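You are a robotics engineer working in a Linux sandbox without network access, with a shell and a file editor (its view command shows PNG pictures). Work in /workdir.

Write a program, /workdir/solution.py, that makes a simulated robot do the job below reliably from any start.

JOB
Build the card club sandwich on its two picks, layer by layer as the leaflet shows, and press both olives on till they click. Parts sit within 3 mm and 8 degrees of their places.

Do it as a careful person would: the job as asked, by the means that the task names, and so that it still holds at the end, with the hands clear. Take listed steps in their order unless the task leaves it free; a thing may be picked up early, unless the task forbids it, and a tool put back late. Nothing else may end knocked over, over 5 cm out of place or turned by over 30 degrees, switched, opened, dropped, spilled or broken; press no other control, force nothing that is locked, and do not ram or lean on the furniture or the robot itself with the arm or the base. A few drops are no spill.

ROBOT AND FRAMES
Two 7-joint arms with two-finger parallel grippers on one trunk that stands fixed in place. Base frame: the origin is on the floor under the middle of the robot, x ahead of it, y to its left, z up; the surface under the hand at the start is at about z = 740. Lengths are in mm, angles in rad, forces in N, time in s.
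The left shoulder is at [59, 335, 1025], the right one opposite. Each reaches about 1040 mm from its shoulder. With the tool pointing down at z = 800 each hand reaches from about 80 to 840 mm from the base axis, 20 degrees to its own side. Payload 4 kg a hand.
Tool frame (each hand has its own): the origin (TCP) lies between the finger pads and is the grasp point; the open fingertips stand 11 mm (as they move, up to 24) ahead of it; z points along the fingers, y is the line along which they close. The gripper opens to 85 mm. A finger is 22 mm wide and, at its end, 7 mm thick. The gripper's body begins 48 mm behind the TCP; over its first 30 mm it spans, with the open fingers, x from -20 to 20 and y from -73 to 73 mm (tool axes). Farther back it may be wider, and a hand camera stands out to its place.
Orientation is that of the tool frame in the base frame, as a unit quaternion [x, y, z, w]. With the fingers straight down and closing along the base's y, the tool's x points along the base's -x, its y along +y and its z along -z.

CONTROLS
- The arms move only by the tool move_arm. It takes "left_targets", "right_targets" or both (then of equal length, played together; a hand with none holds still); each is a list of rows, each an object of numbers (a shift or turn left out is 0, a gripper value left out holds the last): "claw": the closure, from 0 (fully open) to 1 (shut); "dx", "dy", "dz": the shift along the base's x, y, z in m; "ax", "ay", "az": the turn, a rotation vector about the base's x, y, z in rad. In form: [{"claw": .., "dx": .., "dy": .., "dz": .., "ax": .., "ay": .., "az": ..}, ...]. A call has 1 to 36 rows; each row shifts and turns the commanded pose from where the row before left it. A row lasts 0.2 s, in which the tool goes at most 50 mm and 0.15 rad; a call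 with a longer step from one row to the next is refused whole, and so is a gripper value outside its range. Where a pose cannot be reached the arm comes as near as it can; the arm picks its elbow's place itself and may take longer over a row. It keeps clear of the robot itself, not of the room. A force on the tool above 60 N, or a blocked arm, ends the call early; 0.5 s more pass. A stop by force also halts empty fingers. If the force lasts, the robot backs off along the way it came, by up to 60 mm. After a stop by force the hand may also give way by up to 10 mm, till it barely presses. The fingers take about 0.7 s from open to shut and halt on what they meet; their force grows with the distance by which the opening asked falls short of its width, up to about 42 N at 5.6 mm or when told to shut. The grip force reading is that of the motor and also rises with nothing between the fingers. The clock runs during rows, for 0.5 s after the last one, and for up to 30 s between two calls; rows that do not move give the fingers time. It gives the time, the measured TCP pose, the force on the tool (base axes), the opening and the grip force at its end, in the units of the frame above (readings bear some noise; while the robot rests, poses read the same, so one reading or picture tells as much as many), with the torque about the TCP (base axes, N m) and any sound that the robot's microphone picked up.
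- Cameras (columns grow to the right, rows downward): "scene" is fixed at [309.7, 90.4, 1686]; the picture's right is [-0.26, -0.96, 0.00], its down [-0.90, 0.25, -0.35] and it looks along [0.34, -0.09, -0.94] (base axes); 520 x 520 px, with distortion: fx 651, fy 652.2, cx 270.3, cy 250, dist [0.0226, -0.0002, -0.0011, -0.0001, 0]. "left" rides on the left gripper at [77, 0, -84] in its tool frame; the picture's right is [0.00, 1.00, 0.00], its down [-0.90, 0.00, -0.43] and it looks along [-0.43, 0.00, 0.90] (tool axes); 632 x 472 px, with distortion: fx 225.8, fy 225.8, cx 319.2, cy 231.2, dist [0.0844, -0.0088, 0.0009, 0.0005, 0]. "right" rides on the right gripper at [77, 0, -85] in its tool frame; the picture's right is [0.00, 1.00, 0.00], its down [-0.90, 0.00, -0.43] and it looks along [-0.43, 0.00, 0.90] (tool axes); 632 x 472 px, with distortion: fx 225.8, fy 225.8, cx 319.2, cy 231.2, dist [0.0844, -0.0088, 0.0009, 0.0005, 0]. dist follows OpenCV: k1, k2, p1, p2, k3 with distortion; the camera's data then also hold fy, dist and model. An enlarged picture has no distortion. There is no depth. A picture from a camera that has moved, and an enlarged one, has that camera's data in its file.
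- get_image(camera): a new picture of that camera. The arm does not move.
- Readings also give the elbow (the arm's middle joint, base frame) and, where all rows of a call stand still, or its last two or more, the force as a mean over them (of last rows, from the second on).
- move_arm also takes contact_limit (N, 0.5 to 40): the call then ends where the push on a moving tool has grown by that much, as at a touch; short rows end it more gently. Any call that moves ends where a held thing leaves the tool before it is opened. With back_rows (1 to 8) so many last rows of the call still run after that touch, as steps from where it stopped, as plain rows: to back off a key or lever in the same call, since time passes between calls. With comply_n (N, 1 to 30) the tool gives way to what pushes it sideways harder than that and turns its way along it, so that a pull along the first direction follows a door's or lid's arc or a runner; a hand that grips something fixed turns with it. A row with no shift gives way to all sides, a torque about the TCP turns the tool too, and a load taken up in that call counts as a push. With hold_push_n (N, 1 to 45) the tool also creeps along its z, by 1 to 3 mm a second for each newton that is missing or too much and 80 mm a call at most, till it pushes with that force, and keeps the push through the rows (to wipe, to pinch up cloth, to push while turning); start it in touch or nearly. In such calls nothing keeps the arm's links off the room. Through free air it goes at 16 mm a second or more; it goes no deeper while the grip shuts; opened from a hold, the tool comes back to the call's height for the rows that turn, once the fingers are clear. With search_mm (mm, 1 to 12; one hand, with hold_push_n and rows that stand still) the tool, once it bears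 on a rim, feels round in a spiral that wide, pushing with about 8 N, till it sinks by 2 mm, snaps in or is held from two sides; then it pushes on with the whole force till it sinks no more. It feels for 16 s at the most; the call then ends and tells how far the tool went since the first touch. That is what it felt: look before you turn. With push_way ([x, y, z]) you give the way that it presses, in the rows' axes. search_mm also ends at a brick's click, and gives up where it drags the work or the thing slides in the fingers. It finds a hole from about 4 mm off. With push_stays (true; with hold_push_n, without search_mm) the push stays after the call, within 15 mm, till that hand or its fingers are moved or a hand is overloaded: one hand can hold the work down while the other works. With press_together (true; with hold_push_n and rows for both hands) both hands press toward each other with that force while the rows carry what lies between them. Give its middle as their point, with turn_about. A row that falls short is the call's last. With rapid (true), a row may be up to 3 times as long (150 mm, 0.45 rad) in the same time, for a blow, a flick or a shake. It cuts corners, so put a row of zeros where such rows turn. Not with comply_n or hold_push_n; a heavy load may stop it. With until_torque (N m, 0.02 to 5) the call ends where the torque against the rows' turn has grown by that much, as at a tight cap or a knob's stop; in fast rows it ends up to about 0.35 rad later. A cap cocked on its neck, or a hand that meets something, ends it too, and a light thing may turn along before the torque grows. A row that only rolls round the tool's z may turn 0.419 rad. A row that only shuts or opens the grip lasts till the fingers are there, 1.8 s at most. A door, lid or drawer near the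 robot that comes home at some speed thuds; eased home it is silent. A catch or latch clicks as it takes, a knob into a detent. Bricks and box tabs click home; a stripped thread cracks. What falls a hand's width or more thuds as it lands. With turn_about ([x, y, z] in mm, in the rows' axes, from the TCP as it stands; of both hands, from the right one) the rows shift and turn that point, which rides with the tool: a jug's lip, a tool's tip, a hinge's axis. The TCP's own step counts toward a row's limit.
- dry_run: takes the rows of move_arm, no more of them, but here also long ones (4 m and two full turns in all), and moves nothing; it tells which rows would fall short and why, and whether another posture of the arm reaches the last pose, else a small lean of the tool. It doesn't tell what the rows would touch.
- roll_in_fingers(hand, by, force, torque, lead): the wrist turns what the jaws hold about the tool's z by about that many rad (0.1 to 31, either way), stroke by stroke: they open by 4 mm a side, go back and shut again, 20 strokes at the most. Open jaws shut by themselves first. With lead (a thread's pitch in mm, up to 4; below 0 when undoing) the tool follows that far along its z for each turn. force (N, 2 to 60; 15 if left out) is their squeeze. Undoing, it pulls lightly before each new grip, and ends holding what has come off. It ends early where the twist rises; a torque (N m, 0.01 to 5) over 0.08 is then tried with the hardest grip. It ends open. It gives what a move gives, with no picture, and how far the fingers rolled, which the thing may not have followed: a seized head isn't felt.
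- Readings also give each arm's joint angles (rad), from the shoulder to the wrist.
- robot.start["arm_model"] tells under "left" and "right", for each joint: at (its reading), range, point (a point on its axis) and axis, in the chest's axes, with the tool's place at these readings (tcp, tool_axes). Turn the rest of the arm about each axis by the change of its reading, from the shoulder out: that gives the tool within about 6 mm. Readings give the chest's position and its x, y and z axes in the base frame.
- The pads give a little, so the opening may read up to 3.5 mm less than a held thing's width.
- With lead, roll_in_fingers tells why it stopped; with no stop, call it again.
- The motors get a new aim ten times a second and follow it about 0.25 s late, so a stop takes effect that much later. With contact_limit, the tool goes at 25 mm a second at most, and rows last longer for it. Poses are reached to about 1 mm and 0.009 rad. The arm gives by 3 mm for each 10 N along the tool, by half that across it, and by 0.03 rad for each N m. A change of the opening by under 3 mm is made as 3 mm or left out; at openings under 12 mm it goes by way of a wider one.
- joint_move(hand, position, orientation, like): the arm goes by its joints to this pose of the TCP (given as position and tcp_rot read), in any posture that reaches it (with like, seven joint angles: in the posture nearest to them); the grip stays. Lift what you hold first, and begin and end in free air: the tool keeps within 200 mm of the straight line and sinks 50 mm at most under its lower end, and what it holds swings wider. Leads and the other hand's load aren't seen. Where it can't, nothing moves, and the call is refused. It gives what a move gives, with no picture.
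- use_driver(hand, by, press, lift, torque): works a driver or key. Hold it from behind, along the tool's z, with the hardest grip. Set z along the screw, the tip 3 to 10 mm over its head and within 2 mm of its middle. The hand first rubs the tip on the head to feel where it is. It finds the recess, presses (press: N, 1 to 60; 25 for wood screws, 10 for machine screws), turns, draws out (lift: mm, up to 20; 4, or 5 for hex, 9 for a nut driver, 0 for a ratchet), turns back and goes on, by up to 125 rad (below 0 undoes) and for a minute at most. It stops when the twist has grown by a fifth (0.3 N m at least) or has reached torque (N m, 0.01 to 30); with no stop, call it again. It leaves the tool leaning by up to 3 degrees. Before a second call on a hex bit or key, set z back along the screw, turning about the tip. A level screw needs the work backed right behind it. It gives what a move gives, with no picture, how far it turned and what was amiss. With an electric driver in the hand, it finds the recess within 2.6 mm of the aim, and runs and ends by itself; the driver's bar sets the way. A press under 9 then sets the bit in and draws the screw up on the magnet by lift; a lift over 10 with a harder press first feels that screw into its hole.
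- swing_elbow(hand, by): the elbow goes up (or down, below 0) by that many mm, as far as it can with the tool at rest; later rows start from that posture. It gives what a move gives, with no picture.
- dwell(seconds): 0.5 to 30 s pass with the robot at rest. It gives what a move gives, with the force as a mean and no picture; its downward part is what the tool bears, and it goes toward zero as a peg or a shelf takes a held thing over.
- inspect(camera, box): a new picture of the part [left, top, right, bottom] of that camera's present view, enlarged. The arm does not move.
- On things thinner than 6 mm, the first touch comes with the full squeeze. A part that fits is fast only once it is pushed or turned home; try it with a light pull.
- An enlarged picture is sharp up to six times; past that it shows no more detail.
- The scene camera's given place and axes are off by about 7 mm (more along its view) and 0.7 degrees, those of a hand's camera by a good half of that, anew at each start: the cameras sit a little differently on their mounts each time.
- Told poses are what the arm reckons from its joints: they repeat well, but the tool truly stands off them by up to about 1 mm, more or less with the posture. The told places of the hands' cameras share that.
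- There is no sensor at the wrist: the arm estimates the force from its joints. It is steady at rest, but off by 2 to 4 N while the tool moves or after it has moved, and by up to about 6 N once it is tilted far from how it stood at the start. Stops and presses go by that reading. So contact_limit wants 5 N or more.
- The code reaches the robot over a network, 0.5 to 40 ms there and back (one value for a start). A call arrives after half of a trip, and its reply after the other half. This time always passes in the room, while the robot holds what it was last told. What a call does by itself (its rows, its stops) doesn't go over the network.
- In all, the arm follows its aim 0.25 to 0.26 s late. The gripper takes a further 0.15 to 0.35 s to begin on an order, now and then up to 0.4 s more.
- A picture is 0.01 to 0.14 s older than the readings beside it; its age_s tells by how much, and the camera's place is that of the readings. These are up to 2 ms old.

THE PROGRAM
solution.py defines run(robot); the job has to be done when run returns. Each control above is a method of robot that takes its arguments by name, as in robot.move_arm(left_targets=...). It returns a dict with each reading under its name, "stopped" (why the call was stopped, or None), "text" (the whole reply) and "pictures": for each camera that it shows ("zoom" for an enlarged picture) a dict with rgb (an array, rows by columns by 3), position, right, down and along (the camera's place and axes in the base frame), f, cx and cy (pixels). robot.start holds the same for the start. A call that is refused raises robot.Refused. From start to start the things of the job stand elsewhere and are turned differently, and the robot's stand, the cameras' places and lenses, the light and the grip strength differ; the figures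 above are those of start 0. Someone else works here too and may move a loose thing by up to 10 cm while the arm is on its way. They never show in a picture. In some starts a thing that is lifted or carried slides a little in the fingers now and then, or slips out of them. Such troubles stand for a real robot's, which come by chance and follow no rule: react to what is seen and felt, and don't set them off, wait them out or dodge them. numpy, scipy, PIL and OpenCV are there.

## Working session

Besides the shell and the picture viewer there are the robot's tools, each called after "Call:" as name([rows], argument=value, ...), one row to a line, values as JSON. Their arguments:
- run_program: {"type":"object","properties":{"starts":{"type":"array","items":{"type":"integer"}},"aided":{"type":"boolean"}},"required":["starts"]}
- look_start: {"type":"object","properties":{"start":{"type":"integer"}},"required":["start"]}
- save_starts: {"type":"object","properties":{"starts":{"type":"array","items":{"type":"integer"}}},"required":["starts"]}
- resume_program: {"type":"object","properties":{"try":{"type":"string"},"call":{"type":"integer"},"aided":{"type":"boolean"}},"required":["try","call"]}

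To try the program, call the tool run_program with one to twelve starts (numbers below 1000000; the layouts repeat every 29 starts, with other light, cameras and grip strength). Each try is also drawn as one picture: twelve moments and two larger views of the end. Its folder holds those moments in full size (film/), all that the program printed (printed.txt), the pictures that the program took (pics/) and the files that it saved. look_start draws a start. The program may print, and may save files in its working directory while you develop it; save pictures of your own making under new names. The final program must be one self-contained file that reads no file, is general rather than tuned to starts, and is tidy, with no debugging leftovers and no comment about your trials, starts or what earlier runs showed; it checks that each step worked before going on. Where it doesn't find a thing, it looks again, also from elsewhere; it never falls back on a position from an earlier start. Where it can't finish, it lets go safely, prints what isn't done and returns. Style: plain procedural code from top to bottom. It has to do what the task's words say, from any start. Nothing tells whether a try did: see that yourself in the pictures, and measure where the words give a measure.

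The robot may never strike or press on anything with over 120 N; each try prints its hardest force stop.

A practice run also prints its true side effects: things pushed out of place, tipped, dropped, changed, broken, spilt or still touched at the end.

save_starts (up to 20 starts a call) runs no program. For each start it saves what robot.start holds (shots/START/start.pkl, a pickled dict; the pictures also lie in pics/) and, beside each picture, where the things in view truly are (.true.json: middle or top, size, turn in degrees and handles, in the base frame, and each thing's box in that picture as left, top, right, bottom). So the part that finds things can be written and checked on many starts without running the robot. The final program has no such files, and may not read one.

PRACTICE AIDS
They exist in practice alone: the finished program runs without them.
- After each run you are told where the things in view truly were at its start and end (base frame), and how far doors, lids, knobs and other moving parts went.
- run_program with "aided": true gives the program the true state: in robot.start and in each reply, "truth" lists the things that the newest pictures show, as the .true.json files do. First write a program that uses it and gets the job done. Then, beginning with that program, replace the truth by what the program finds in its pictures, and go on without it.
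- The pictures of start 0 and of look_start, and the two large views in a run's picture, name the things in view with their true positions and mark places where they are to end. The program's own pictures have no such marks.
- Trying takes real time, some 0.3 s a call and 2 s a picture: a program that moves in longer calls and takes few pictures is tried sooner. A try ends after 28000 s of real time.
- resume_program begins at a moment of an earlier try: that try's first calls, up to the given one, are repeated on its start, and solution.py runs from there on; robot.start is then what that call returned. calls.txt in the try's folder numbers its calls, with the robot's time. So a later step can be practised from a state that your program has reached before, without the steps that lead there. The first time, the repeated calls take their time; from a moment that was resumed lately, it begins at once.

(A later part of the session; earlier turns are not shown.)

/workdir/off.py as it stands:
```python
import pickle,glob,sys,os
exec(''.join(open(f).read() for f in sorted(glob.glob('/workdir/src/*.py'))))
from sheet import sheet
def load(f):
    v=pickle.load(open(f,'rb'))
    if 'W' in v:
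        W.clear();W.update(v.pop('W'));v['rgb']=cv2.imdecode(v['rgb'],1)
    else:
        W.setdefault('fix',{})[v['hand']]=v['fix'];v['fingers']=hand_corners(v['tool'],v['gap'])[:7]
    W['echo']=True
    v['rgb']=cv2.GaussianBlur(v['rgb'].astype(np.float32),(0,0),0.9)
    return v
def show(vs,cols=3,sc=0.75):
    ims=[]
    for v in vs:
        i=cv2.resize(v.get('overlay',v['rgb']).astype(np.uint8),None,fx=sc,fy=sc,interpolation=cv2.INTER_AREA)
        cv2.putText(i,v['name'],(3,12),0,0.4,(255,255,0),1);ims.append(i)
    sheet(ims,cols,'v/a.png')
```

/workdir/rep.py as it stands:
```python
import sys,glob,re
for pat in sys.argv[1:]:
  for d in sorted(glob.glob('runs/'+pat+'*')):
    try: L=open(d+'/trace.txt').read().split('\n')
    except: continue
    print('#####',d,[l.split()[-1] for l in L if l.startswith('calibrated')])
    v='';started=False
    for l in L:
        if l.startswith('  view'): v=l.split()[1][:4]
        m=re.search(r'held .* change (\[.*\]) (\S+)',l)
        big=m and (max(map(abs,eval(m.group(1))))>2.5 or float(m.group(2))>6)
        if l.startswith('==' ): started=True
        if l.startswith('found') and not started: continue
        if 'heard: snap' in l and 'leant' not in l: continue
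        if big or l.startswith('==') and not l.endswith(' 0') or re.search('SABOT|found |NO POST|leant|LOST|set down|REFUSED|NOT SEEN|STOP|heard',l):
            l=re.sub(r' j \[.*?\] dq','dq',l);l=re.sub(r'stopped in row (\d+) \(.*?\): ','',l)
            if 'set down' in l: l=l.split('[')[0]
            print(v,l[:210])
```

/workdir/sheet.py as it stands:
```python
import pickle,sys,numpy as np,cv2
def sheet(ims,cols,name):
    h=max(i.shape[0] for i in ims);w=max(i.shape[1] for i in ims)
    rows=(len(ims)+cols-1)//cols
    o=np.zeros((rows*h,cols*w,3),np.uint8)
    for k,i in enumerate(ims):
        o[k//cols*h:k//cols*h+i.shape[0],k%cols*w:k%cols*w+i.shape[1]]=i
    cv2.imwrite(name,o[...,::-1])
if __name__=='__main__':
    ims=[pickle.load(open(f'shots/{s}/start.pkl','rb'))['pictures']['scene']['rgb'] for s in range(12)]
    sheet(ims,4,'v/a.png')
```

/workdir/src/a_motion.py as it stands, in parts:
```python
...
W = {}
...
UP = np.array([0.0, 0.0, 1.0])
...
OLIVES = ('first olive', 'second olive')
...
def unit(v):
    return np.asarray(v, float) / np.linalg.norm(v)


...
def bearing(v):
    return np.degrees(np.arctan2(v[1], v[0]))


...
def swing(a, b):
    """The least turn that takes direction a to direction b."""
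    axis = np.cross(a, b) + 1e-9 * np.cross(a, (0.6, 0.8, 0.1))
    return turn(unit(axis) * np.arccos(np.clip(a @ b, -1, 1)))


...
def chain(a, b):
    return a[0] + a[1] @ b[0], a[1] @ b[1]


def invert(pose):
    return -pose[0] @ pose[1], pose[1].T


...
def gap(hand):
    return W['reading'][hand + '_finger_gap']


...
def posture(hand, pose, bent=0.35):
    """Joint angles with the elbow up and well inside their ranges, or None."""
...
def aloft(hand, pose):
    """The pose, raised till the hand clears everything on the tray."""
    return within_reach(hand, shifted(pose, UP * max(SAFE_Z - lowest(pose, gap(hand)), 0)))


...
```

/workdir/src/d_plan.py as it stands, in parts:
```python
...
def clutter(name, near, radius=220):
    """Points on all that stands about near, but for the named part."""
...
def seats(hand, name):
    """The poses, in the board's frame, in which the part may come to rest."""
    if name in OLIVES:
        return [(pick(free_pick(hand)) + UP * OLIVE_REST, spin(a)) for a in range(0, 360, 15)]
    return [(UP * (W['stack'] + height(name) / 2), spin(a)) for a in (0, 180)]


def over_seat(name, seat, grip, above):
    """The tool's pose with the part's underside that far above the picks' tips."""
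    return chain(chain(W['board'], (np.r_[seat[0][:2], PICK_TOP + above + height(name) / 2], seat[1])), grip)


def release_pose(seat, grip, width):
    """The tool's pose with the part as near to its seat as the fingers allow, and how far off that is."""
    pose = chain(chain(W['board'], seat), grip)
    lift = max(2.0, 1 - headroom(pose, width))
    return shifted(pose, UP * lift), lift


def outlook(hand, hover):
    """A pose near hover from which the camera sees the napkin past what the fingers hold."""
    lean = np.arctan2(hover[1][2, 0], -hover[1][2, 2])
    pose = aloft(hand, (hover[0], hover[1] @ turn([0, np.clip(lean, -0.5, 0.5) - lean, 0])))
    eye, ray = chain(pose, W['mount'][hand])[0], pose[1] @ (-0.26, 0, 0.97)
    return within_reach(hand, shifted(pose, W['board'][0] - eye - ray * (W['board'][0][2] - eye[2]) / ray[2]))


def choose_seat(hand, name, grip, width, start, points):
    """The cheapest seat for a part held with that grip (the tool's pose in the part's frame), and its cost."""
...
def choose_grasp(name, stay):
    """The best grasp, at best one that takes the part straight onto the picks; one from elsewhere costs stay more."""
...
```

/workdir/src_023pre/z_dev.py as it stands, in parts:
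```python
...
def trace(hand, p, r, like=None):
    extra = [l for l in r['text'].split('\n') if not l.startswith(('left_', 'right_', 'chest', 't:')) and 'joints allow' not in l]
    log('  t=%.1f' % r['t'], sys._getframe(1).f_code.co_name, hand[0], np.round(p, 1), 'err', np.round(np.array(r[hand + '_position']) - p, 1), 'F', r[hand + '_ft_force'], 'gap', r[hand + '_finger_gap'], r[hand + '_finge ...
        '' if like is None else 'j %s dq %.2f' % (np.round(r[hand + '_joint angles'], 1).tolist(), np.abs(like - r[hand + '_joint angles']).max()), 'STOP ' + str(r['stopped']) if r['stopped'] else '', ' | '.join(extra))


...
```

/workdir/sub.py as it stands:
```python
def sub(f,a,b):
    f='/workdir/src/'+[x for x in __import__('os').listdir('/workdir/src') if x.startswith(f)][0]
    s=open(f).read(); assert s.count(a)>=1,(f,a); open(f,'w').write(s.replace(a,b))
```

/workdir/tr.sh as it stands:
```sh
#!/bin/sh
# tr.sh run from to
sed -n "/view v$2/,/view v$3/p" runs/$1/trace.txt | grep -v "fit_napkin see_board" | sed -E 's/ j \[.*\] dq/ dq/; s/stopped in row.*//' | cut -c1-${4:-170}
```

Call:
run_program(starts=[225227,39417,90222,438585,73348,252453,95219,577914,62081,867117,593021,129915])

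```text
start 225227: the program ran to its end; ended at 499 s after 284 calls; force stops 0; side effects: none; picture: runs/024_start225227/film.png
truly, at the start (base frame, mm): sandwich board with two picks middle [645.0, -40.0, 788.0], turned -90.0 degrees; card lettuce leaf middle [705.0, -290.0, 755.0], turned -82.0 degrees; card tomato round middle [600.0, 110.0, 756.0], turned -102.0 degrees; card onion round middle [600.0, -190.0, 755.0], turned -75.0 degrees; pale card toast middle [705.0, 210.0, 757.0], turned -96.0 degrees; thick card ham middle [600.0, -290.0, 755.0], turned -80.0 degrees; thick card cheese middle [705.0, 110.0, 755.0], turned -104.0 degrees; seeded card toast middle [600.0, 210.0, 757.0], turned -85.0 degrees; wooden olive middle [798.0, -165.0, 749.0], turned -28.0 degrees; wooden olive middle [753.0, -213.0, 754.0], turned -155.0 degrees; sandwich project tray middle [645.0, -40.0, 748.0], turned -90.0 degrees
truly, at the end (base frame, mm): sandwich board with two picks middle [646.0, -40.0, 788.0], turned -90.0 degrees; card lettuce leaf middle [646.0, -39.0, 774.0], turned -88.0 degrees; card tomato round middle [646.0, -40.0, 780.0], turned -88.0 degrees; card onion round middle [647.0, -40.0, 785.0], turned -90.0 degrees; pale card toast middle [646.0, -39.0, 792.0], turned -90.0 degrees; thick card ham middle [646.0, -39.0, 799.0], turned -90.0 degrees; thick card cheese middle [646.0, -40.0, 804.0], turned -90.0 degrees; seeded card toast middle [646.0, -40.0, 811.0], turned -90.0 degrees; wooden olive middle [646.0, -54.0, 830.0], turned -62.0 degrees; wooden olive middle [646.0, -26.0, 830.0], turned 150.0 degrees
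The sandwich is built and both olives have clicked.

start 39417: the program ran to its end; ended at 518 s after 291 calls; force stops 0; side effects: none; picture: runs/024_start39417/film.png
truly, at the start (base frame, mm): sandwich board with two picks middle [620.0, -162.0, 788.0], turned -100.0 degrees; card lettuce leaf middle [711.0, -416.0, 755.0], turned -81.0 degrees; card tomato round middle [602.0, -17.0, 756.0], turned -101.0 degrees; card onion round middle [605.0, -317.0, 755.0], turned -74.0 degrees; pale card toast middle [706.0, 84.0, 757.0], turned -95.0 degrees; thick card ham middle [606.0, -417.0, 755.0], turned -79.0 degrees; thick card cheese middle [707.0, -16.0, 755.0], turned -103.0 degrees; seeded card toast middle [601.0, 83.0, 757.0], turned -84.0 degrees; wooden olive middle [762.0, -295.0, 754.0], turned -110.0 degrees; wooden olive middle [773.0, -346.0, 754.0], turned 116.0 degrees
truly, at the end (base frame, mm): sandwich board with two picks middle [623.0, -161.0, 788.0], turned -99.0 degrees; card lettuce leaf middle [623.0, -161.0, 774.0], turned -99.0 degrees; card tomato round middle [623.0, -161.0, 780.0], turned -98.0 degrees; card onion round middle [623.0, -161.0, 785.0], turned -99.0 degrees; pale card toast middle [623.0, -161.0, 792.0], turned -99.0 degrees; thick card ham middle [623.0, -161.0, 799.0], turned -99.0 degrees; thick card cheese middle [623.0, -160.0, 804.0], turned -99.0 degrees; seeded card toast middle [623.0, -161.0, 811.0], turned -99.0 degrees; wooden olive middle [621.0, -175.0, 830.0], turned -110.0 degrees; wooden olive middle [625.0, -147.0, 830.0], turned -102.0 degrees
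The sandwich is built and both olives have clicked.

start 90222: the program ran to its end; ended at 534 s after 301 calls; force stops 0; side effects: none; picture: runs/024_start90222/film.png
truly, at the start (base frame, mm): sandwich board with two picks middle [673.0, -41.0, 788.0], turned -19.0 degrees; card lettuce leaf middle [705.0, -290.0, 755.0], turned -82.0 degrees; card tomato round middle [600.0, 110.0, 756.0], turned -102.0 degrees; card onion round middle [600.0, -190.0, 755.0], turned -75.0 degrees; pale card toast middle [705.0, 210.0, 757.0], turned -96.0 degrees; thick card ham middle [600.0, -290.0, 755.0], turned -80.0 degrees; thick card cheese middle [705.0, 110.0, 755.0], turned -104.0 degrees; seeded card toast middle [600.0, 210.0, 757.0], turned -85.0 degrees; wooden olive middle [803.0, -135.0, 749.0], turned 75.0 degrees; wooden olive middle [805.0, -196.0, 749.0], turned 93.0 degrees; sandwich project tray middle [645.0, -40.0, 748.0], turned -90.0 degrees
truly, at the end (base frame, mm): sandwich board with two picks middle [674.0, -42.0, 788.0], turned -19.0 degrees; card lettuce leaf middle [674.0, -42.0, 774.0], turned -19.0 degrees; card tomato round middle [674.0, -41.0, 780.0], turned 161.0 degrees; card onion round middle [674.0, -42.0, 785.0], turned -19.0 degrees; pale card toast middle [674.0, -42.0, 792.0], turned -19.0 degrees; thick card ham middle [674.0, -42.0, 799.0], turned -19.0 degrees; thick card cheese middle [674.0, -42.0, 804.0], turned 161.0 degrees; seeded card toast middle [674.0, -42.0, 811.0], turned -19.0 degrees; wooden olive middle [661.0, -37.0, 830.0], turned -160.0 degrees; wooden olive middle [687.0, -46.0, 830.0], turned -97.0 degrees
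The sandwich is built and both olives have clicked.

start 438585: the program ran to its end; ended at 607 s after 339 calls; force stops 0; side effects: none; picture: runs/024_start438585/film.png
truly, at the start (base frame, mm): sandwich board with two picks middle [671.0, -30.0, 788.0], turned 176.0 degrees; card lettuce leaf middle [705.0, -290.0, 755.0], turned -82.0 degrees; card tomato round middle [600.0, 110.0, 756.0], turned -102.0 degrees; card onion round middle [600.0, -190.0, 755.0], turned -75.0 degrees; pale card toast middle [705.0, 210.0, 757.0], turned -96.0 degrees; thick card ham middle [600.0, -290.0, 755.0], turned -80.0 degrees; thick card cheese middle [705.0, 110.0, 755.0], turned -104.0 degrees; seeded card toast middle [600.0, 210.0, 757.0], turned -85.0 degrees; wooden olive middle [805.0, -150.0, 749.0], turned 32.0 degrees; wooden olive middle [806.0, -245.0, 749.0], turned -56.0 degrees; sandwich project tray middle [645.0, -40.0, 748.0], turned -90.0 degrees
truly, at the end (base frame, mm): sandwich board with two picks middle [672.0, -31.0, 788.0], turned 176.0 degrees; card lettuce leaf middle [672.0, -31.0, 774.0], turned -4.0 degrees; card tomato round middle [672.0, -31.0, 780.0], turned 176.0 degrees; card onion round middle [672.0, -31.0, 785.0], turned -4.0 degrees; pale card toast middle [672.0, -31.0, 792.0], turned -4.0 degrees; thick card ham middle [672.0, -31.0, 799.0], turned -4.0 degrees; thick card cheese middle [672.0, -31.0, 804.0], turned 176.0 degrees; seeded card toast middle [671.0, -31.0, 811.0], turned -4.0 degrees; wooden olive middle [658.0, -30.0, 830.0], turned 124.0 degrees; wooden olive middle [686.0, -32.0, 830.0], turned -169.0 degrees
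The sandwich is built and both olives have clicked.

start 73348: the program ran to its end; ended at 497 s after 282 calls; force stops 0; side effects: none; picture: runs/024_start73348/film.png
truly, at the start (base frame, mm): sandwich board with two picks middle [618.0, -59.0, 788.0], turned 83.0 degrees; card lettuce leaf middle [705.0, -290.0, 755.0], turned -82.0 degrees; card tomato round middle [600.0, 110.0, 756.0], turned -102.0 degrees; card onion round middle [600.0, -190.0, 755.0], turned -75.0 degrees; pale card toast middle [705.0, 210.0, 757.0], turned -96.0 degrees; thick card ham middle [600.0, -290.0, 755.0], turned -80.0 degrees; thick card cheese middle [705.0, 110.0, 755.0], turned -104.0 degrees; seeded card toast middle [600.0, 210.0, 757.0], turned -85.0 degrees; wooden olive middle [766.0, -174.0, 754.0], turned 136.0 degrees; wooden olive middle [722.0, -222.0, 754.0], turned -105.0 degrees; sandwich project tray middle [645.0, -40.0, 748.0], turned -90.0 degrees
truly, at the end (base frame, mm): sandwich board with two picks middle [620.0, -57.0, 788.0], turned 83.0 degrees; card lettuce leaf middle [620.0, -56.0, 774.0], turned -97.0 degrees; card tomato round middle [619.0, -57.0, 780.0], turned -97.0 degrees; card onion round middle [620.0, -57.0, 785.0], turned -97.0 degrees; pale card toast middle [620.0, -56.0, 792.0], turned -97.0 degrees; thick card ham middle [619.0, -57.0, 799.0], turned -97.0 degrees; thick card cheese middle [620.0, -57.0, 804.0], turned -97.0 degrees; seeded card toast middle [620.0, -57.0, 811.0], turned -97.0 degrees; wooden olive middle [621.0, -43.0, 830.0], turned 146.0 degrees; wooden olive middle [618.0, -71.0, 830.0], turned -139.0 degrees
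The sandwich is built and both olives have clicked.

start 252453: the program ran to its end; ended at 440 s after 254 calls; force stops 0; side effects: none; picture: runs/024_start252453/film.png
truly, at the start (base frame, mm): sandwich board with two picks middle [676.0, -57.0, 788.0], turned -16.0 degrees; card lettuce leaf middle [705.0, -290.0, 755.0], turned -82.0 degrees; card tomato round middle [600.0, 110.0, 756.0], turned -102.0 degrees; card onion round middle [600.0, -190.0, 755.0], turned -75.0 degrees; pale card toast middle [705.0, 210.0, 757.0], turned -96.0 degrees; thick card ham middle [600.0, -290.0, 755.0], turned -80.0 degrees; thick card cheese middle [705.0, 110.0, 755.0], turned -104.0 degrees; seeded card toast middle [600.0, 210.0, 757.0], turned -85.0 degrees; wooden olive middle [692.0, -161.0, 754.0], turned -122.0 degrees; wooden olive middle [710.0, -220.0, 757.0], turned 90.0 degrees; sandwich project tray middle [645.0, -40.0, 748.0], turned -90.0 degrees
truly, at the end (base frame, mm): sandwich board with two picks middle [677.0, -58.0, 788.0], turned -16.0 degrees; card lettuce leaf middle [678.0, -58.0, 774.0], turned -16.0 degrees; card tomato round middle [678.0, -57.0, 780.0], turned 164.0 degrees; card onion round middle [678.0, -57.0, 785.0], turned -16.0 degrees; pale card toast middle [678.0, -57.0, 792.0], turned -17.0 degrees; thick card ham middle [677.0, -58.0, 799.0], turned -16.0 degrees; thick card cheese middle [678.0, -58.0, 804.0], turned 164.0 degrees; seeded card toast middle [677.0, -58.0, 811.0], turned -16.0 degrees; wooden olive middle [691.0, -62.0, 830.0], turned -109.0 degrees; wooden olive middle [664.0, -54.0, 830.0], turned 119.0 degrees
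The sandwich is built and both olives have clicked.

start 95219: the program ran to its end; ended at 472 s after 275 calls; force stops 0; side effects: none; picture: runs/024_start95219/film.png
truly, at the start (base frame, mm): sandwich board with two picks middle [624.0, -22.0, 788.0], turned 89.0 degrees; card lettuce leaf middle [705.0, -290.0, 755.0], turned -82.0 degrees; card tomato round middle [600.0, 110.0, 756.0], turned -102.0 degrees; card onion round middle [600.0, -190.0, 755.0], turned -75.0 degrees; pale card toast middle [705.0, 210.0, 757.0], turned -96.0 degrees; thick card ham middle [600.0, -290.0, 755.0], turned -80.0 degrees; thick card cheese middle [705.0, 110.0, 755.0], turned -104.0 degrees; seeded card toast middle [600.0, 210.0, 757.0], turned -85.0 degrees; wooden olive middle [803.0, -164.0, 749.0], turned 169.0 degrees; wooden olive middle [742.0, -161.0, 754.0], turned 62.0 degrees; sandwich project tray middle [645.0, -40.0, 748.0], turned -90.0 degrees
truly, at the end (base frame, mm): sandwich board with two picks middle [625.0, -19.0, 788.0], turned 90.0 degrees; card lettuce leaf middle [625.0, -18.0, 774.0], turned -90.0 degrees; card tomato round middle [626.0, -18.0, 780.0], turned -90.0 degrees; card onion round middle [625.0, -19.0, 785.0], turned -90.0 degrees; pale card toast middle [625.0, -19.0, 792.0], turned -90.0 degrees; thick card ham middle [625.0, -18.0, 799.0], turned -90.0 degrees; thick card cheese middle [625.0, -18.0, 804.0], turned -90.0 degrees; seeded card toast middle [625.0, -19.0, 811.0], turned -90.0 degrees; wooden olive middle [625.0, -5.0, 830.0], turned -75.0 degrees; wooden olive middle [625.0, -33.0, 830.0], turned -91.0 degrees
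The sandwich is built and both olives have clicked.

start 577914: the program ran to its end; ended at 518 s after 299 calls; force stops 0; side effects: none; picture: runs/024_start577914/film.png
truly, at the start (base frame, mm): sandwich board with two picks middle [695.0, 10.0, 788.0], turned -90.0 degrees; card lettuce leaf middle [755.0, -240.0, 755.0], turned -82.0 degrees; card tomato round middle [650.0, 160.0, 756.0], turned -102.0 degrees; card onion round middle [650.0, -140.0, 755.0], turned -75.0 degrees; pale card toast middle [755.0, 260.0, 757.0], turned -96.0 degrees; thick card ham middle [650.0, -240.0, 755.0], turned -80.0 degrees; thick card cheese middle [755.0, 160.0, 755.0], turned -104.0 degrees; seeded card toast middle [650.0, 260.0, 757.0], turned -85.0 degrees; wooden olive middle [819.0, -83.0, 754.0], turned 80.0 degrees; wooden olive middle [739.0, -147.0, 754.0], turned 71.0 degrees; sandwich project tray middle [695.0, 10.0, 748.0], turned -90.0 degrees
truly, at the end (base frame, mm): sandwich board with two picks middle [696.0, 12.0, 788.0], turned -90.0 degrees; card lettuce leaf middle [696.0, 12.0, 774.0], turned -90.0 degrees; card tomato round middle [696.0, 12.0, 780.0], turned -90.0 degrees; card onion round middle [696.0, 12.0, 785.0], turned -89.0 degrees; pale card toast middle [697.0, 12.0, 792.0], turned -91.0 degrees; thick card ham middle [697.0, 12.0, 799.0], turned -91.0 degrees; thick card cheese middle [697.0, 12.0, 804.0], turned -91.0 degrees; seeded card toast middle [697.0, 12.0, 811.0], turned -91.0 degrees; wooden olive middle [696.0, -2.0, 830.0], turned -108.0 degrees; wooden olive middle [696.0, 26.0, 830.0], turned -20.0 degrees
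The sandwich is built and both olives have clicked.

start 62081: the program ran to its end; ended at 509 s after 287 calls; force stops 0; side effects: none; picture: runs/024_start62081/film.png
truly, at the start (base frame, mm): sandwich board with two picks middle [617.0, -132.0, 788.0], turned 175.0 degrees; card lettuce leaf middle [705.0, -390.0, 755.0], turned -82.0 degrees; card tomato round middle [600.0, 10.0, 756.0], turned -102.0 degrees; card onion round middle [600.0, -290.0, 755.0], turned -75.0 degrees; pale card toast middle [705.0, 110.0, 757.0], turned -96.0 degrees; thick card ham middle [600.0, -390.0, 755.0], turned -80.0 degrees; thick card cheese middle [705.0, 10.0, 755.0], turned -104.0 degrees; seeded card toast middle [600.0, 110.0, 757.0], turned -85.0 degrees; wooden olive middle [801.0, -233.0, 749.0], turned -95.0 degrees; wooden olive middle [680.0, -257.0, 754.0], turned 79.0 degrees; sandwich project tray middle [645.0, -140.0, 748.0], turned -90.0 degrees
truly, at the end (base frame, mm): sandwich board with two picks middle [618.0, -132.0, 788.0], turned 176.0 degrees; card lettuce leaf middle [618.0, -133.0, 774.0], turned -4.0 degrees; card tomato round middle [618.0, -132.0, 780.0], turned 176.0 degrees; card onion round middle [618.0, -132.0, 785.0], turned -5.0 degrees; pale card toast middle [618.0, -132.0, 792.0], turned -4.0 degrees; thick card ham middle [618.0, -132.0, 799.0], turned -4.0 degrees; thick card cheese middle [618.0, -132.0, 804.0], turned 176.0 degrees; seeded card toast middle [618.0, -132.0, 811.0], turned 176.0 degrees; wooden olive middle [632.0, -133.0, 830.0], turned -62.0 degrees; wooden olive middle [604.0, -131.0, 830.0], turned 144.0 degrees
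The sandwich is built and both olives have clicked.

start 867117: the program ran to its end; ended at 448 s after 273 calls; force stops 0; side effects: none; picture: runs/024_start867117/film.png
truly, at the start (base frame, mm): sandwich board with two picks middle [693.0, -7.0, 788.0], turned -90.0 degrees; card lettuce leaf middle [751.0, -257.0, 755.0], turned -82.0 degrees; card tomato round middle [649.0, 143.0, 756.0], turned -102.0 degrees; card onion round middle [647.0, -157.0, 755.0], turned -75.0 degrees; pale card toast middle [754.0, 243.0, 757.0], turned -96.0 degrees; thick card ham middle [646.0, -257.0, 755.0], turned -80.0 degrees; thick card cheese middle [754.0, 143.0, 755.0], turned -104.0 degrees; seeded card toast middle [649.0, 243.0, 757.0], turned -85.0 degrees; wooden olive middle [737.0, -112.0, 754.0], turned 60.0 degrees; wooden olive middle [794.0, -177.0, 754.0], turned -137.0 degrees; sandwich project tray middle [693.0, -7.0, 748.0], turned -90.0 degrees
truly, at the end (base frame, mm): sandwich board with two picks middle [696.0, -7.0, 788.0], turned -90.0 degrees; card lettuce leaf middle [696.0, -7.0, 774.0], turned -90.0 degrees; card tomato round middle [696.0, -7.0, 780.0], turned -90.0 degrees; card onion round middle [696.0, -7.0, 785.0], turned -90.0 degrees; pale card toast middle [696.0, -7.0, 792.0], turned -90.0 degrees; thick card ham middle [696.0, -7.0, 799.0], turned -89.0 degrees; thick card cheese middle [696.0, -7.0, 804.0], turned -90.0 degrees; seeded card toast middle [696.0, -8.0, 811.0], turned -90.0 degrees; wooden olive middle [696.0, -21.0, 830.0], turned -105.0 degrees; wooden olive middle [696.0, 7.0, 830.0], turned 138.0 degrees
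The sandwich is built and both olives have clicked.

start 593021: the program ran to its end; ended at 468 s after 274 calls; force stops 0; side effects: none; picture: runs/024_start593021/film.png
truly, at the start (base frame, mm): sandwich board with two picks middle [683.0, -49.0, 788.0], turned -147.0 degrees; card lettuce leaf middle [705.0, -290.0, 755.0], turned -82.0 degrees; card tomato round middle [600.0, 110.0, 756.0], turned -102.0 degrees; card onion round middle [600.0, -190.0, 755.0], turned -75.0 degrees; pale card toast middle [705.0, 210.0, 757.0], turned -96.0 degrees; thick card ham middle [600.0, -290.0, 755.0], turned -80.0 degrees; thick card cheese middle [705.0, 110.0, 755.0], turned -104.0 degrees; seeded card toast middle [600.0, 210.0, 757.0], turned -85.0 degrees; wooden olive middle [710.0, -165.0, 757.0], turned 90.0 degrees; wooden olive middle [803.0, -197.0, 749.0], turned -150.0 degrees; sandwich project tray middle [645.0, -40.0, 748.0], turned -90.0 degrees
truly, at the end (base frame, mm): sandwich board with two picks middle [683.0, -52.0, 788.0], turned -146.0 degrees; card lettuce leaf middle [684.0, -52.0, 774.0], turned 34.0 degrees; card tomato round middle [683.0, -51.0, 780.0], turned -146.0 degrees; card onion round middle [683.0, -51.0, 785.0], turned -146.0 degrees; pale card toast middle [683.0, -51.0, 792.0], turned -146.0 degrees; thick card ham middle [684.0, -51.0, 799.0], turned 34.0 degrees; thick card cheese middle [683.0, -51.0, 804.0], turned -147.0 degrees; seeded card toast middle [683.0, -51.0, 811.0], turned -147.0 degrees; wooden olive middle [672.0, -59.0, 830.0], turned 92.0 degrees; wooden olive middle [695.0, -44.0, 830.0], turned 76.0 degrees
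The sandwich is built and both olives have clicked.

start 129915: the program ran to its end; ended at 464 s after 263 calls; force stops 0; side effects: none; picture: runs/024_start129915/film.png
truly, at the start (base frame, mm): sandwich board with two picks middle [634.0, -44.0, 788.0], turned -135.0 degrees; card lettuce leaf middle [705.0, -290.0, 755.0], turned -82.0 degrees; card tomato round middle [600.0, 110.0, 756.0], turned -102.0 degrees; card onion round middle [600.0, -190.0, 755.0], turned -75.0 degrees; pale card toast middle [705.0, 210.0, 757.0], turned -96.0 degrees; thick card ham middle [600.0, -290.0, 755.0], turned -80.0 degrees; thick card cheese middle [705.0, 110.0, 755.0], turned -104.0 degrees; seeded card toast middle [600.0, 210.0, 757.0], turned -85.0 degrees; wooden olive middle [731.0, -168.0, 754.0], turned -90.0 degrees; wooden olive middle [733.0, -221.0, 754.0], turned -19.0 degrees; sandwich project tray middle [645.0, -40.0, 748.0], turned -90.0 degrees; club sandwich leaflet middle [910.0, -42.0, 873.0], turned -88.0 degrees
truly, at the end (base frame, mm): sandwich board with two picks middle [634.0, -44.0, 788.0], turned -135.0 degrees; card lettuce leaf middle [634.0, -44.0, 774.0], turned -135.0 degrees; card tomato round middle [633.0, -45.0, 780.0], turned -135.0 degrees; card onion round middle [634.0, -45.0, 785.0], turned -135.0 degrees; pale card toast middle [634.0, -44.0, 792.0], turned -135.0 degrees; thick card ham middle [634.0, -45.0, 799.0], turned -134.0 degrees; thick card cheese middle [634.0, -45.0, 804.0], turned -135.0 degrees; seeded card toast middle [634.0, -44.0, 811.0], turned -135.0 degrees; wooden olive middle [624.0, -54.0, 830.0], turned -107.0 degrees; wooden olive middle [644.0, -34.0,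 830.0], turned -147.0 degrees
The sandwich is built and both olives have clicked.
```

```bash
cd /workdir; cp -r src src_024; python3 rep.py 024 2>&1 | cut -c1-180 | head -90
```

```text
##### runs/024_start129915 ['0.46', '0.33']
##### runs/024_start225227 ['0.19', '0.29']
v043   held onion [-0.1, -0.3, 6.0] yaw 90.4 z [0.0, 0.02, -1.0] change [0.02, -0.06, -6.21] 0.41
v078   held second olive [-3.8, -0.7, 15.1] yaw 31.4 z [0.52, -0.85, 0.0] change [0.91, -0.66, -1.41] 7.62
v078 set down second olive 
v078 == second olive 1
##### runs/024_start252453 ['0.58', '0.26']
##### runs/024_start39417 ['0.39', '0.28']
v071 set down first olive 
v071 == first olive 1
v080 set down second olive 
v080 == second olive 1
##### runs/024_start438585 ['0.68', '0.49']
v069 set down first olive 
v069 == first olive 1
v071 set down first olive 
v071 == first olive 2
v073 REFUSED right [781.3, 84.75, 1022.96] [0.24, 0.84, -0.48, 1.37, -0.81, -0.22, -0.78] [-0.24, 1.01, -0.97, 1.17, -2.26, -1.09, -0.3] it found no way there; nothing moved
v079 == second olive 1
v082 found second olive [804.9, -122.1, 749.0] yaw -45.2 z [0.71, 0.7, -0.0]
v084   held second olive [-2.7, 0.9, 21.4] yaw 117.2 z [0.9, 0.01, 0.44] change [2.24, 0.94, 2.48] 45.88
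v084 set down second olive 
v084 == second olive 2
v086 set down second olive 
v086 == second olive 3
##### runs/024_start577914 ['0.45', '0.35']
v068 == first olive 1
v072 found first olive [810.8, -191.8, 753.9] yaw -18.9 z [0.32, 0.95, 0.0]
v074 set down first olive 
v074 == first olive 2
v083 set down second olive 
v083 == second olive 1
##### runs/024_start593021 ['0.38', '0.35']
v069 set down first olive 
v069 == first olive 1
##### runs/024_start62081 ['0.48', '0.32']
v074 set down first olive 
v074 == first olive 1
##### runs/024_start73348 ['0.24', '0.27']
v070   held first olive [-4.0, -0.9, 16.3] yaw -39.7 z [-0.63, -0.52, -0.59] change [0.9, -0.9, -1.72] 14.03
v070 set down first olive 
v070 == first olive 1
##### runs/024_start867117 ['0.35', '0.42']
v068 == first olive 1
v072 found first olive [745.2, -167.0, 753.9] yaw -59.0 z [-0.86, -0.52, -0.0]
##### runs/024_start90222 ['0.26', '0.42']
v069 set down first olive 
v069 == first olive 1
v078 set down second olive 
v078 REFUSED right [744.03, -174.18, 884.44] [0.14, 1.12, -0.25, 0.56, 0.16, 1.43, 0.86] [0.17, 1.15, -0.5, 0.52, 0.55, 1.28, 2.78] it found no way there; nothing moved
v078 == second olive 1
##### runs/024_start95219 ['0.22', '0.29']
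v065   held seeded toast [1.9, 0.1, 13.8] yaw -179.9 z [-0.03, 0.0, -1.0] change [2.04, 0.43, 2.77] 2.04
v076 set down second olive 
v076 == second olive 1
```

```bash
cd /workdir && ./tr.sh 024_start577914 067 072 170 | grep -v "fit fit_" | sed -n 1,40p; echo; ./tr.sh 024_start438585 068 088 170 | grep -v "fit fit_\|cross r\|    olive"
```

```text
  view v067_add_part
    fit see_threaded add_part [695.5, 9.8, 811.5] yaw -90.6 z [-0.0, -0.0, 1.0] moved [0.87, -0.28, -0.17] hit 99 / 110
    threaded seeded toast 0.89 [0.87, -0.28, -0.17] 0.25
== first olive 0
  grasp first olive 20.07 right [738.7, -146.8, 769.7] yaw 69.1 z [-0.0, -0.0, -1.0] 17.86
  t=330.8 claw r [430.0, -469.9, 1000.3] err [0.0, 0.0, 0.0] F [-0.8, -0.7, -0.7] gap 31.2 0.1   
  t=334.0 cross l [430.0, 470.0, 1000.0] err [-0.7, 0.5, -0.2] F [1.9, -0.4, -1.5] gap 66.9 0.1 dq 0.02  
  t=338.0 cross r [734.8, -147.8, 883.1] err [0.3, 0.4, 0.0] F [-0.6, 0.1, 0.5] gap 31.2 0.0 dq 0.05  
  t=342.0 move r [738.7, -146.8, 801.7] err [-0.6, -0.5, -0.2] F [-0.1, 0.6, 1.6] gap 31.2 0.1   
  view v068_take
== first olive 1
  t=343.9 move r [735.8, -147.9, 883.1] err [-0.0, 0.6, 0.2] F [-0.2, -0.8, -0.4] gap 31.2 0.1   
  t=348.9 cross r [620.0, -146.8, 1010.0] err [0.3, 0.1, 0.6] F [-0.3, 0.3, 0.1] gap 31.2 0.1 dq 0.03  
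  view v069_survey
  view v070_locate
  view v071_locate
  view v072_locate

  view v068_take
  grasp first olive 91.02 right [805.3, -245.9, 766.3] yaw 19.6 z [0.24, 0.09, -0.97] 26.06
  t=351.5 move r [800.9, -247.5, 783.7] err [0.2, 0.1, 0.7] F [-1.1, 3.2, 1.8] gap 38.4 0.0   
  t=353.1 move r [805.3, -245.9, 766.3] err [-0.8, 0.6, -0.8] F [1.2, 1.4, 1.9] gap 38.4 0.0   
  t=354.2 claw r [805.0, -245.1, 765.9] err [0.0, 0.0, 0.0] F [0.4, -0.9, 0.8] gap 25.7 25.8   
  t=356.1 move r [805.0, -245.1, 885.6] err [-0.2, -0.6, -0.4] F [0.3, 1.4, 1.3] gap 25.7 25.3   
  view v069_measure_grip
  held first olive [-4.2, 1.0, 15.1] yaw -16.0 z [0.23, 0.97, 0.05] change [0.76, 1.03, -1.1] 1.44
  seat first olive inf None
set down first olive [676.3, -200.9, 771.1] yaw -80.1 z [0.04, -0.26, -0.97]
  t=367.7 move r [676.3, -200.9, 783.1] err [-0.0, 0.1, 0.0] F [-0.3, 3.4, 2.5] gap 25.7 26.0   
  t=369.5 move r [676.3, -200.9, 771.1] err [0.2, -0.1, -0.3] F [-0.2, 3.6, -0.3] gap 25.7 25.7   
  t=370.8 claw r [676.5, -201.0, 770.8] err [0.0, 0.0, 0.0] F [-0.2, 3.7, -0.3] gap 34.4 0.1   
  t=372.7 move r [676.5, -201.0, 885.0] err [-0.4, 0.1, 0.5] F [-0.1, 3.3, -0.7] gap 34.4 0.1   
== first olive 1
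  grasp first olive 12.49 right [671.3, -203.0, 771.7] yaw -156.3 z [0.24, 0.1, -0.97] 17.87
  t=374.2 claw r [676.2, -200.9, 885.6] err [0.0, 0.0, 0.0] F [-0.2, 3.3, -0.8] gap 31.3 0.1   
  t=388.2 move r [663.7, -206.3, 802.6] err [-0.2, 0.0, 0.1] F [-1.5, 0.5, 1.9] gap 31.3 0.0   
  view v070_take
  grasp first olive 15.92 right [677.3, -199.2, 771.7] yaw -156.8 z [0.24, 0.1, -0.97] 17.87
  t=390.0 move r [673.0, -201.0, 789.1] err [-0.4, 0.1, -0.2] F [0.0, 0.1, 1.7] gap 31.3 0.1   
  t=391.6 move r [677.3, -199.2, 771.7] err [0.8, -0.2, 0.4] F [-0.2, 2.6, 2.3] gap 31.3 0.0   
  t=393.1 claw r [678.0, -199.4, 772.0] err [0.0, 0.0, 0.0] F [-0.2, 2.7, 2.3] gap 17.7 25.6   
  t=395.0 move r [678.0, -199.4, 885.9] err [-0.2, -0.4, 0.6] F [-1.5, 2.9, 0.2] gap 17.7 25.7   
  view v071_measure_grip
  held first olive [7.3, -0.7, 15.4] yaw -79.8 z [0.96, 0.02, -0.28] change [1.7, -0.65, -1.75] 1.67
  seat first olive inf None
set down first olive [717.8, -199.7, 771.4] yaw -156.7 z [0.24, 0.1, -0.97]
  t=401.2 move r [717.8, -199.7, 783.4] err [-0.4, -0.4, 0.4] F [-1.1, 3.0, 1.4] gap 17.7 26.2   
  t=402.9 move r [717.8, -199.7, 771.4] err [-0.0, 0.1, 0.3] F [1.1, 1.1, 2.9] gap 17.7 25.8   
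  t=404.1 claw r [717.8, -199.6, 771.6] err [0.0, 0.0, 0.0] F [0.9, 1.0, 2.3] gap 26.7 0.1   
  t=406.0 move r [717.8, -199.6, 885.5] err [0.1, 0.0, 0.3] F [-0.8, 0.9, -0.3] gap 26.7 0.0   
== first olive 2
  grasp first olive 7.72 right [711.1, -203.1, 771.7] yaw -158.1 z [0.24, 0.1, -0.97] 17.87
  t=407.1 claw r [717.9, -199.7, 885.7] err [0.0, 0.0, 0.0] F [-0.8, 0.9, -0.5] gap 30.7 0.0   
  t=412.0 move r [703.4, -206.2, 802.6] err [-0.3, -0.0, -0.3] F [0.4, 0.9, 0.9] gap 30.7 0.1   
  view v072_take
  grasp first olive 13.32 right [717.2, -201.3, 771.7] yaw -158.2 z [0.24, 0.1, -0.97] 17.87
  t=413.8 move r [712.9, -203.1, 789.1] err [0.5, -0.2, -0.1] F [-0.1, 1.7, 2.2] gap 30.7 0.1   
  t=415.3 move r [717.2, -201.3, 771.7] err [0.4, -0.1, 0.1] F [-1.6, 1.9, 2.9] gap 30.7 0.1   
  t=416.4 claw r [717.6, -201.5, 771.8] err [0.0, 0.0, 0.0] F [-0.1, 1.9, 2.3] gap 17.7 26.2   
  t=418.4 move r [717.6, -201.5, 885.9] err [-0.8, 0.5, 0.4] F [-1.8, 2.3, -1.7] gap 17.7 25.7   
  view v073_measure_grip
  held first olive [6.8, -1.1, 15.7] yaw -79.5 z [0.96, 0.03, -0.27] change [1.49, -1.11, -1.4] 1.82
  seat first olive 6.18 [-14.0, 0.0, 68.3] yaw -120.0 z [0.0, 0.0, 1.0]
REFUSED right [781.3, 84.75, 1022.96] [0.24, 0.84, -0.48, 1.37, -0.81, -0.22, -0.78] [-0.24, 1.01, -0.97, 1.17, -2.26, -1.09, -0.3] it found no way there; nothing moved
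  t=420.3 move r [732.9, -129.6, 930.5] err [-0.0, 0.1, -0.2] F [-2.4, 2.3, 1.2] gap 17.7 25.8   
  t=422.1 move r [749.1, -58.1, 964.6] err [-0.4, 0.4, 0.1] F [-2.9, 3.9, 1.4] gap 17.7 26.4   
  t=423.9 move r [765.2, 13.3, 998.8] err [0.2, -0.5, -0.9] F [-0.2, 1.9, 0.2] gap 17.7 25.7   
  t=425.7 move r [781.3, 84.7, 1023.0] err [-0.1, 0.2, 0.6] F [0.6, -0.5, 2.8] gap 17.7 25.7   
  view v074_thread
  t=444.4 move r [666.3, -33.0, 850.5] err [-0.1, 0.8, 0.4] F [-0.8, 3.7, 2.4] gap 17.7 25.5   
  view v075_measure_grip
  held first olive [6.4, 1.0, 15.2] yaw -79.5 z [0.96, 0.03, -0.28] change [-0.37, 2.07, -0.47] 0.45
    fit board_stayed thread [669.3, -31.7, 762.7] yaw 175.2 z [-0.0, 0.0, 1.0] moved [-0.03, 0.49, 0.01] hit 34 / 35
  t=445.9 move r [667.0, -30.4, 843.3] err [0.1, 0.3, -0.2] F [-1.0, 2.9, 3.5] gap 17.7 26.0   
  t=447.6 move r [667.0, -30.4, 834.3] err [0.3, -0.3, -0.3] F [-2.9, 3.2, 2.6] gap 17.7 26.2   
  view v076_slide_on
    threaded first olive 0.96 [-0.22, -0.11, 0.11] 0.33
  t=448.6 move r [667.0, -30.4, 834.7] err [0.3, -0.6, 0.3] F [-1.7, 2.7, 2.7] gap 17.7 25.7   
  t=450.1 claw r [667.3, -30.9, 834.9] err [0.0, 0.0, 0.0] F [-1.0, 3.5, 1.8] gap 26.7 0.1   
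  t=451.6 move r [667.3, -30.9, 900.3] err [-0.4, -0.2, -0.5] F [-2.8, 1.9, 0.4] gap 26.7 0.1   
  t=452.8 claw r [666.9, -31.1, 899.8] err [0.0, 0.0, 0.0] F [-2.8, 2.1, 0.3] gap 0.0 20.9   
  view v077_press
  view v078_press
    threaded first olive 1.0 [-0.45, 1.51, 0.9] 1.58
  t=464.4 move r [682.9, -33.0, 878.7] err [0.2, 0.4, -0.4] F [-0.8, 1.6, 2.4] gap 0.0 20.9   
  t=465.8 move r [682.9, -33.0, 869.7] err [-0.1, 0.2, -0.1] F [0.3, 2.0, 2.3] gap 0.0 21.0   
  t=469.4 move r [682.9, -33.0, 830.3] err [0.3, 0.1, 34.9] F [-0.6, 0.7, 4.1] gap 0.0 21.1  STOP 
  t=471.1 move r [682.9, -33.0, 894.7] err [-0.5, 0.1, -0.9] F [-0.5, 2.9, 1.9] gap 0.0 20.6   
== second olive 0
  grasp second olive 106.34 right [803.2, -153.4, 766.6] yaw -179.0 z [0.26, 0.0, -0.97] 21.66
  t=472.6 claw r [682.3, -33.0, 893.6] err [0.0, 0.0, 0.0] F [-0.5, 3.0, 1.9] gap 34.7 0.0   
  t=480.7 move r [794.9, -153.5, 797.5] err [0.3, 0.5, -0.1] F [-1.9, 2.4, 3.0] gap 34.7 0.0   
  view v079_take
== second olive 1
  t=482.6 move r [795.2, -153.0, 884.9] err [-0.4, -0.1, -0.1] F [-1.0, 1.0, 0.2] gap 34.7 0.0   
  view v080_survey
  view v081_locate
  view v082_locate
found second olive [804.9, -122.1, 749.0] yaw -45.2 z [0.71, 0.7, -0.0]
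  grasp second olive 106.68 right [800.4, -122.1, 766.7] yaw -0.2 z [0.5, -0.0, -0.87] 23.76
  t=494.3 claw r [620.5, -153.4, 1010.3] err [0.0, 0.0, 0.0] F [-1.7, 1.7, 2.1] gap 38.1 0.0   
  t=500.5 move r [784.4, -122.1, 794.5] err [-0.9, 0.5, 0.9] F [-2.2, 3.5, 2.5] gap 38.1 0.1   
  view v083_take
  grasp second olive 106.43 right [801.4, -121.8, 766.7] yaw 0.3 z [0.5, 0.0, -0.87] 23.76
  t=502.3 move r [792.4, -121.9, 782.3] err [0.9, 0.2, -0.6] F [-2.6, 3.5, 0.0] gap 38.1 0.1   
  t=503.8 move r [801.4, -121.8, 766.7] err [-0.8, 0.0, 1.0] F [0.6, 3.5, 1.8] gap 38.1 0.1   
  t=504.9 claw r [800.7, -121.6, 767.9] err [0.0, 0.0, 0.0] F [0.9, 3.2, 2.6] gap 18.0 25.9   
  t=506.9 move r [800.7, -121.6, 886.2] err [0.3, -0.5, -0.1] F [1.1, 0.7, 1.3] gap 18.0 25.5   
  view v084_measure_grip
  held second olive [-2.7, 0.9, 21.4] yaw 117.2 z [0.9, 0.01, 0.44] change [2.24, 0.94, 2.48] 45.88
  seat second olive inf None
set down second olive [676.3, -212.0, 774.5] yaw -100.0 z [-0.08, -0.49, -0.87]
  t=518.4 move r [676.3, -212.0, 786.5] err [0.6, -0.4, 1.0] F [0.9, 3.1, 2.3] gap 18.0 25.7   
  t=520.1 move r [676.3, -212.0, 774.5] err [0.2, 0.5, -0.0] F [-0.4, 4.7, 1.2] gap 18.0 26.2   
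  t=521.0 claw r [676.5, -211.4, 774.6] err [0.0, 0.0, 0.0] F [-0.4, 4.8, 1.3] gap 26.7 0.1   
  t=522.9 move r [676.5, -211.4, 885.8] err [0.5, -0.1, -0.6] F [1.4, 4.7, 1.3] gap 26.7 0.0   
== second olive 2
  grasp second olive 8.58 right [674.2, -219.6, 769.7] yaw -100.2 z [0.0, 0.0, -1.0] 17.95
  t=524.1 claw r [677.0, -211.4, 885.2] err [0.0, 0.0, 0.0] F [1.5, 4.8, 1.3] gap 30.7 0.1   
  t=530.9 move r [674.2, -219.6, 801.7] err [-0.2, 0.1, -0.5] F [-0.1, 1.9, 2.1] gap 30.7 0.0   
  view v085_take
  grasp second olive 10.03 right [674.8, -220.2, 769.7] yaw -99.6 z [0.0, 0.0, -1.0] 17.95
  t=532.5 move r [674.8, -220.2, 787.7] err [-0.4, 0.1, -0.3] F [-0.1, 1.6, 1.1] gap 30.7 0.1   
  t=534.0 move r [674.8, -220.2, 769.7] err [0.4, -0.6, 0.0] F [0.1, 1.8, 0.8] gap 30.7 0.0   
  t=535.4 claw r [675.1, -220.7, 769.8] err [0.0, 0.0, 0.0] F [-0.4, -0.1, 1.1] gap 17.7 25.5   
  t=537.3 move r [675.1, -220.7, 884.0] err [-0.2, 1.0, 0.2] F [0.2, 0.6, -0.3] gap 17.7 25.8   
  view v086_measure_grip
  held second olive [-0.2, -0.2, 15.6] yaw 94.2 z [1.0, 0.0, 0.06] change [0.31, -0.17, -0.2] 3.26
  seat second olive inf None
set down second olive [694.0, -200.3, 770.2] yaw -139.7 z [0.0, -0.01, -1.0]
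  t=545.1 move r [694.0, -200.3, 782.2] err [-0.3, -0.0, -0.1] F [-1.6, 2.4, 3.2] gap 17.7 25.5   
  t=546.7 move r [694.0, -200.3, 770.2] err [-0.3, -0.1, -0.1] F [0.7, 2.9, 1.5] gap 17.7 25.8   
  t=547.8 claw r [693.7, -200.3, 770.2] err [0.0, 0.0, 0.0] F [0.7, 3.1, 1.6] gap 26.7 0.0   
  t=549.9 move r [693.7, -200.3, 883.6] err [0.6, 0.2, 0.2] F [0.2, 2.5, 0.6] gap 26.7 0.1   
== second olive 3
  grasp second olive 9.87 right [690.5, -203.5, 771.7] yaw -139.4 z [0.2, 0.17, -0.97] 17.95
  t=551.2 claw r [694.3, -200.1, 883.5] err [0.0, 0.0, 0.0] F [0.1, 2.4, 0.5] gap 30.7 0.1   
  t=557.2 move r [684.2, -208.9, 802.6] err [0.0, 0.7, 0.1] F [1.6, 2.1, 2.4] gap 30.4 0.1   
  view v087_take
  grasp second olive 11.77 right [695.1, -200.6, 771.7] yaw -139.8 z [0.2, 0.17, -0.97] 17.94
  t=559.0 move r [691.5, -203.7, 789.1] err [-0.4, -0.1, 0.5] F [-1.3, 1.0, 2.8] gap 30.4 0.1   
  t=560.5 move r [695.1, -200.6, 771.7] err [0.5, -0.1, -0.9] F [0.7, 1.2, -1.1] gap 30.4 0.0   
  t=561.8 claw r [695.6, -200.6, 770.9] err [0.0, 0.0, 0.0] F [0.9, 1.1, -1.2] gap 17.7 25.5   
  t=563.7 move r [695.6, -200.6, 886.0] err [-0.3, -0.1, 1.2] F [-1.5, 1.1, -0.2] gap 17.7 25.5   
  view v088_measure_grip
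```

```bash
cd /workdir && cat > t15.py <<'E'
exec(open('off.py').read())
import re
log=lambda *a:None
note=lambda *a:None
for d in sorted(glob.glob('runs/02[234]_start*')):
    L=open(d+'/trace.txt').read().split('\n')
    lastview=None;plan=None
    for i,l in enumerate(L):
        if l.strip().startswith('view'): lastview=l.split()[1]
        if l.strip().startswith('grasp') : plan=float(re.findall(r'(?:olive|toast|lettuce|tomato|onion|ham|cheese) ([\d.]+|inf)',l)[0])
        if l.strip().startswith('held'): held=l
        if l.strip().startswith('seat') and (' inf ' in l) and plan<60:
            v=load(d+'/'+lastview+'.pkl'); hand=v['hand']
            a=[np.array(eval(x)) for x in re.findall(r'\[[^\]]*\]',held)]
            grip=invert((a[0],swing(UP,unit(a[1])))); name='first olive'
            out=[]
            for seat in seats(hand,name):
                hover=over_seat(name,seat,grip,10); down,lift=release_pose(seat,grip,gap(hand))
                ps=[posture(hand,p) is not None for p in (hover,down,aloft(hand,hover),outlook(hand,hover))]
                if ps[0]: out.append('%d:%s/%.1f'%(bearing(seat[1][:,0]),''.join('01'[x] for x in ps),lift))
            print(d[5:],lastview[:4],plan,a[0],a[1],out)
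E
python3 t15.py
```

```text
022_start33 v071 15.37 [-5.3  1.4 15.4] [1.   0.03 0.08] ['0:1111/20.6', '14:1111/20.6', '29:1111/20.6', '45:1111/20.6', '59:1111/20.6', '75:1111/20.6', '90:1111/20.6', '105:1111/20.6', '119:1111/20.6', '135:1111/20.6', '-14:1111/20.6']
022_start36 v087 11.46 [-1.4 -0.9 16.1] [ 1.   -0.01  0.06] ['45:1111/15.6', '59:1111/15.6', '75:1111/15.6', '90:1111/15.6', '105:1111/15.6', '119:1111/15.6', '135:1111/15.6', '150:1111/15.6', '165:1111/15.6', '180:1111/15.6', '-165:1111/15.6']
023_start562013 v069 10.42 [-1.9  0.1 16.4] [ 1.   -0.02  0.04] ['0:1111/8.4', '14:1111/8.4', '-135:1111/8.4', '-120:1111/8.4', '-105:1111/8.4', '-90:1111/8.4', '-75:1111/8.4', '-59:1111/8.4', '-45:1111/8.4', '-30:1111/8.4', '-14:1111/8.4']
024_start39417 v080 49.24 [-5.2  0.  19.2] [ 1.   -0.01  0.05] ['0:1111/8.8', '14:1111/8.8', '-149:1111/8.8', '-135:1111/8.8', '-120:1111/8.8', '-105:1111/8.8', '-90:1111/8.8', '-45:1101/8.8', '-30:1111/8.8', '-14:1111/8.8']
024_start438585 v071 15.92 [ 7.3 -0.7 15.4] [ 0.96  0.02 -0.28] ['0:1111/6.3', '14:1111/6.3', '29:1111/6.3', '45:1111/6.3', '59:1111/6.3', '75:1111/6.3', '90:1111/6.3', '105:1111/6.3', '-45:1111/6.3', '-30:1111/6.3', '-14:1111/6.3']
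024_start438585 v086 10.03 [-0.2 -0.2 15.6] [1.   0.   0.06] ['0:1111/15.7', '14:1111/15.7', '29:1111/15.7', '45:1111/15.7', '59:1111/15.7', '75:1111/15.7', '90:1111/15.7', '105:1111/15.7', '-45:1111/15.7', '-30:1111/15.7', '-14:1111/15.7']
024_start95219 v076 15.69 [-1.2 -0.4 15.9] [1.   0.   0.05] ['45:1111/12.3', '59:1111/12.3', '75:1111/12.3', '90:1111/12.3', '105:1111/12.3', '119:1111/12.3', '135:1111/12.3', '150:1111/12.3', '165:1111/12.3', '180:1111/12.3', '-165:1111/12.3']
```

```bash
cd /workdir && cat > t16.py <<'E'
exec(open('off.py').read())
import re,collections
log=lambda *a:None
note=lambda *a:None
cnt=collections.Counter()
for d in sorted(glob.glob('runs/02[34]_start*')):
    L=open(d+'/trace.txt').read().split('\n'); name=None
    for l in L:
        if l.startswith('=='): name=' '.join(l.split()[1:-1])
        if l.strip().startswith('view') and l.endswith('_take') and name in OLIVES:
            v=load(d+'/'+l.split()[1]+'.pkl'); W['failed']=[]
            plan=choose_grasp(name,0); hand=plan['hand']; part=W['parts'][name]
            grip=chain(invert(part),plan['pose'])
            cost,seat=choose_seat(hand,name,grip,plan['width'],posture(hand,plan['pose']),clutter(name,W['board'][0]))
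            if seat is None or cost>60: cnt['regrasp']+=1; continue
            down,lift=release_pose(seat,grip,plan['width'])
            cnt['pitch %d lift %d'%(round(np.degrees(np.arcsin(-down[1][2,2]))/15)*15,round(lift))]+=1
print(sorted(cnt.items()))
E
python3 t16.py; python3 - <<'E'
from sub import sub
sub('d_', """    best = (np.inf, None)
    if name in OLIVES and abs(grip[1][2, 1]) > 0.3:""", """    best, most_lift = (np.inf, None), 6.5 if name in OLIVES else 14
    if name in OLIVES and abs(grip[1][2, 1]) > 0.3:""")
sub('d_', "if lift < (6 if name in OLIVES else 14):", "if lift < most_lift:")
sub('d_', "+ 0.5 * lift + 20 * max(down[1][2, 2] + 0.2, 0)", "+ 8 * (lift / most_lift) ** 2 + 50 * max(down[1][2, 2] + 0.2, 0)")
E
python3 t16.py
```

```text
[('pitch 0 lift 2', 2), ('pitch 0 lift 3', 8), ('pitch 0 lift 4', 6), ('pitch 0 lift 5', 2), ('pitch 15 lift 2', 22), ('pitch 15 lift 3', 4), ('pitch 30 lift 2', 5), ('pitch 30 lift 3', 2), ('pitch 45 lift 2', 1), ('pitch 75 lift 2', 1), ('pitch 90 lift 2', 3), ('regrasp', 19)]
[('pitch 0 lift 2', 1), ('pitch 0 lift 3', 3), ('pitch 0 lift 4', 2), ('pitch 0 lift 5', 1), ('pitch 15 lift 2', 32), ('pitch 15 lift 3', 5), ('pitch 30 lift 2', 5), ('pitch 30 lift 3', 2), ('pitch 45 lift 2', 1), ('pitch 75 lift 2', 1), ('pitch 90 lift 2', 3), ('regrasp', 19)]
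```

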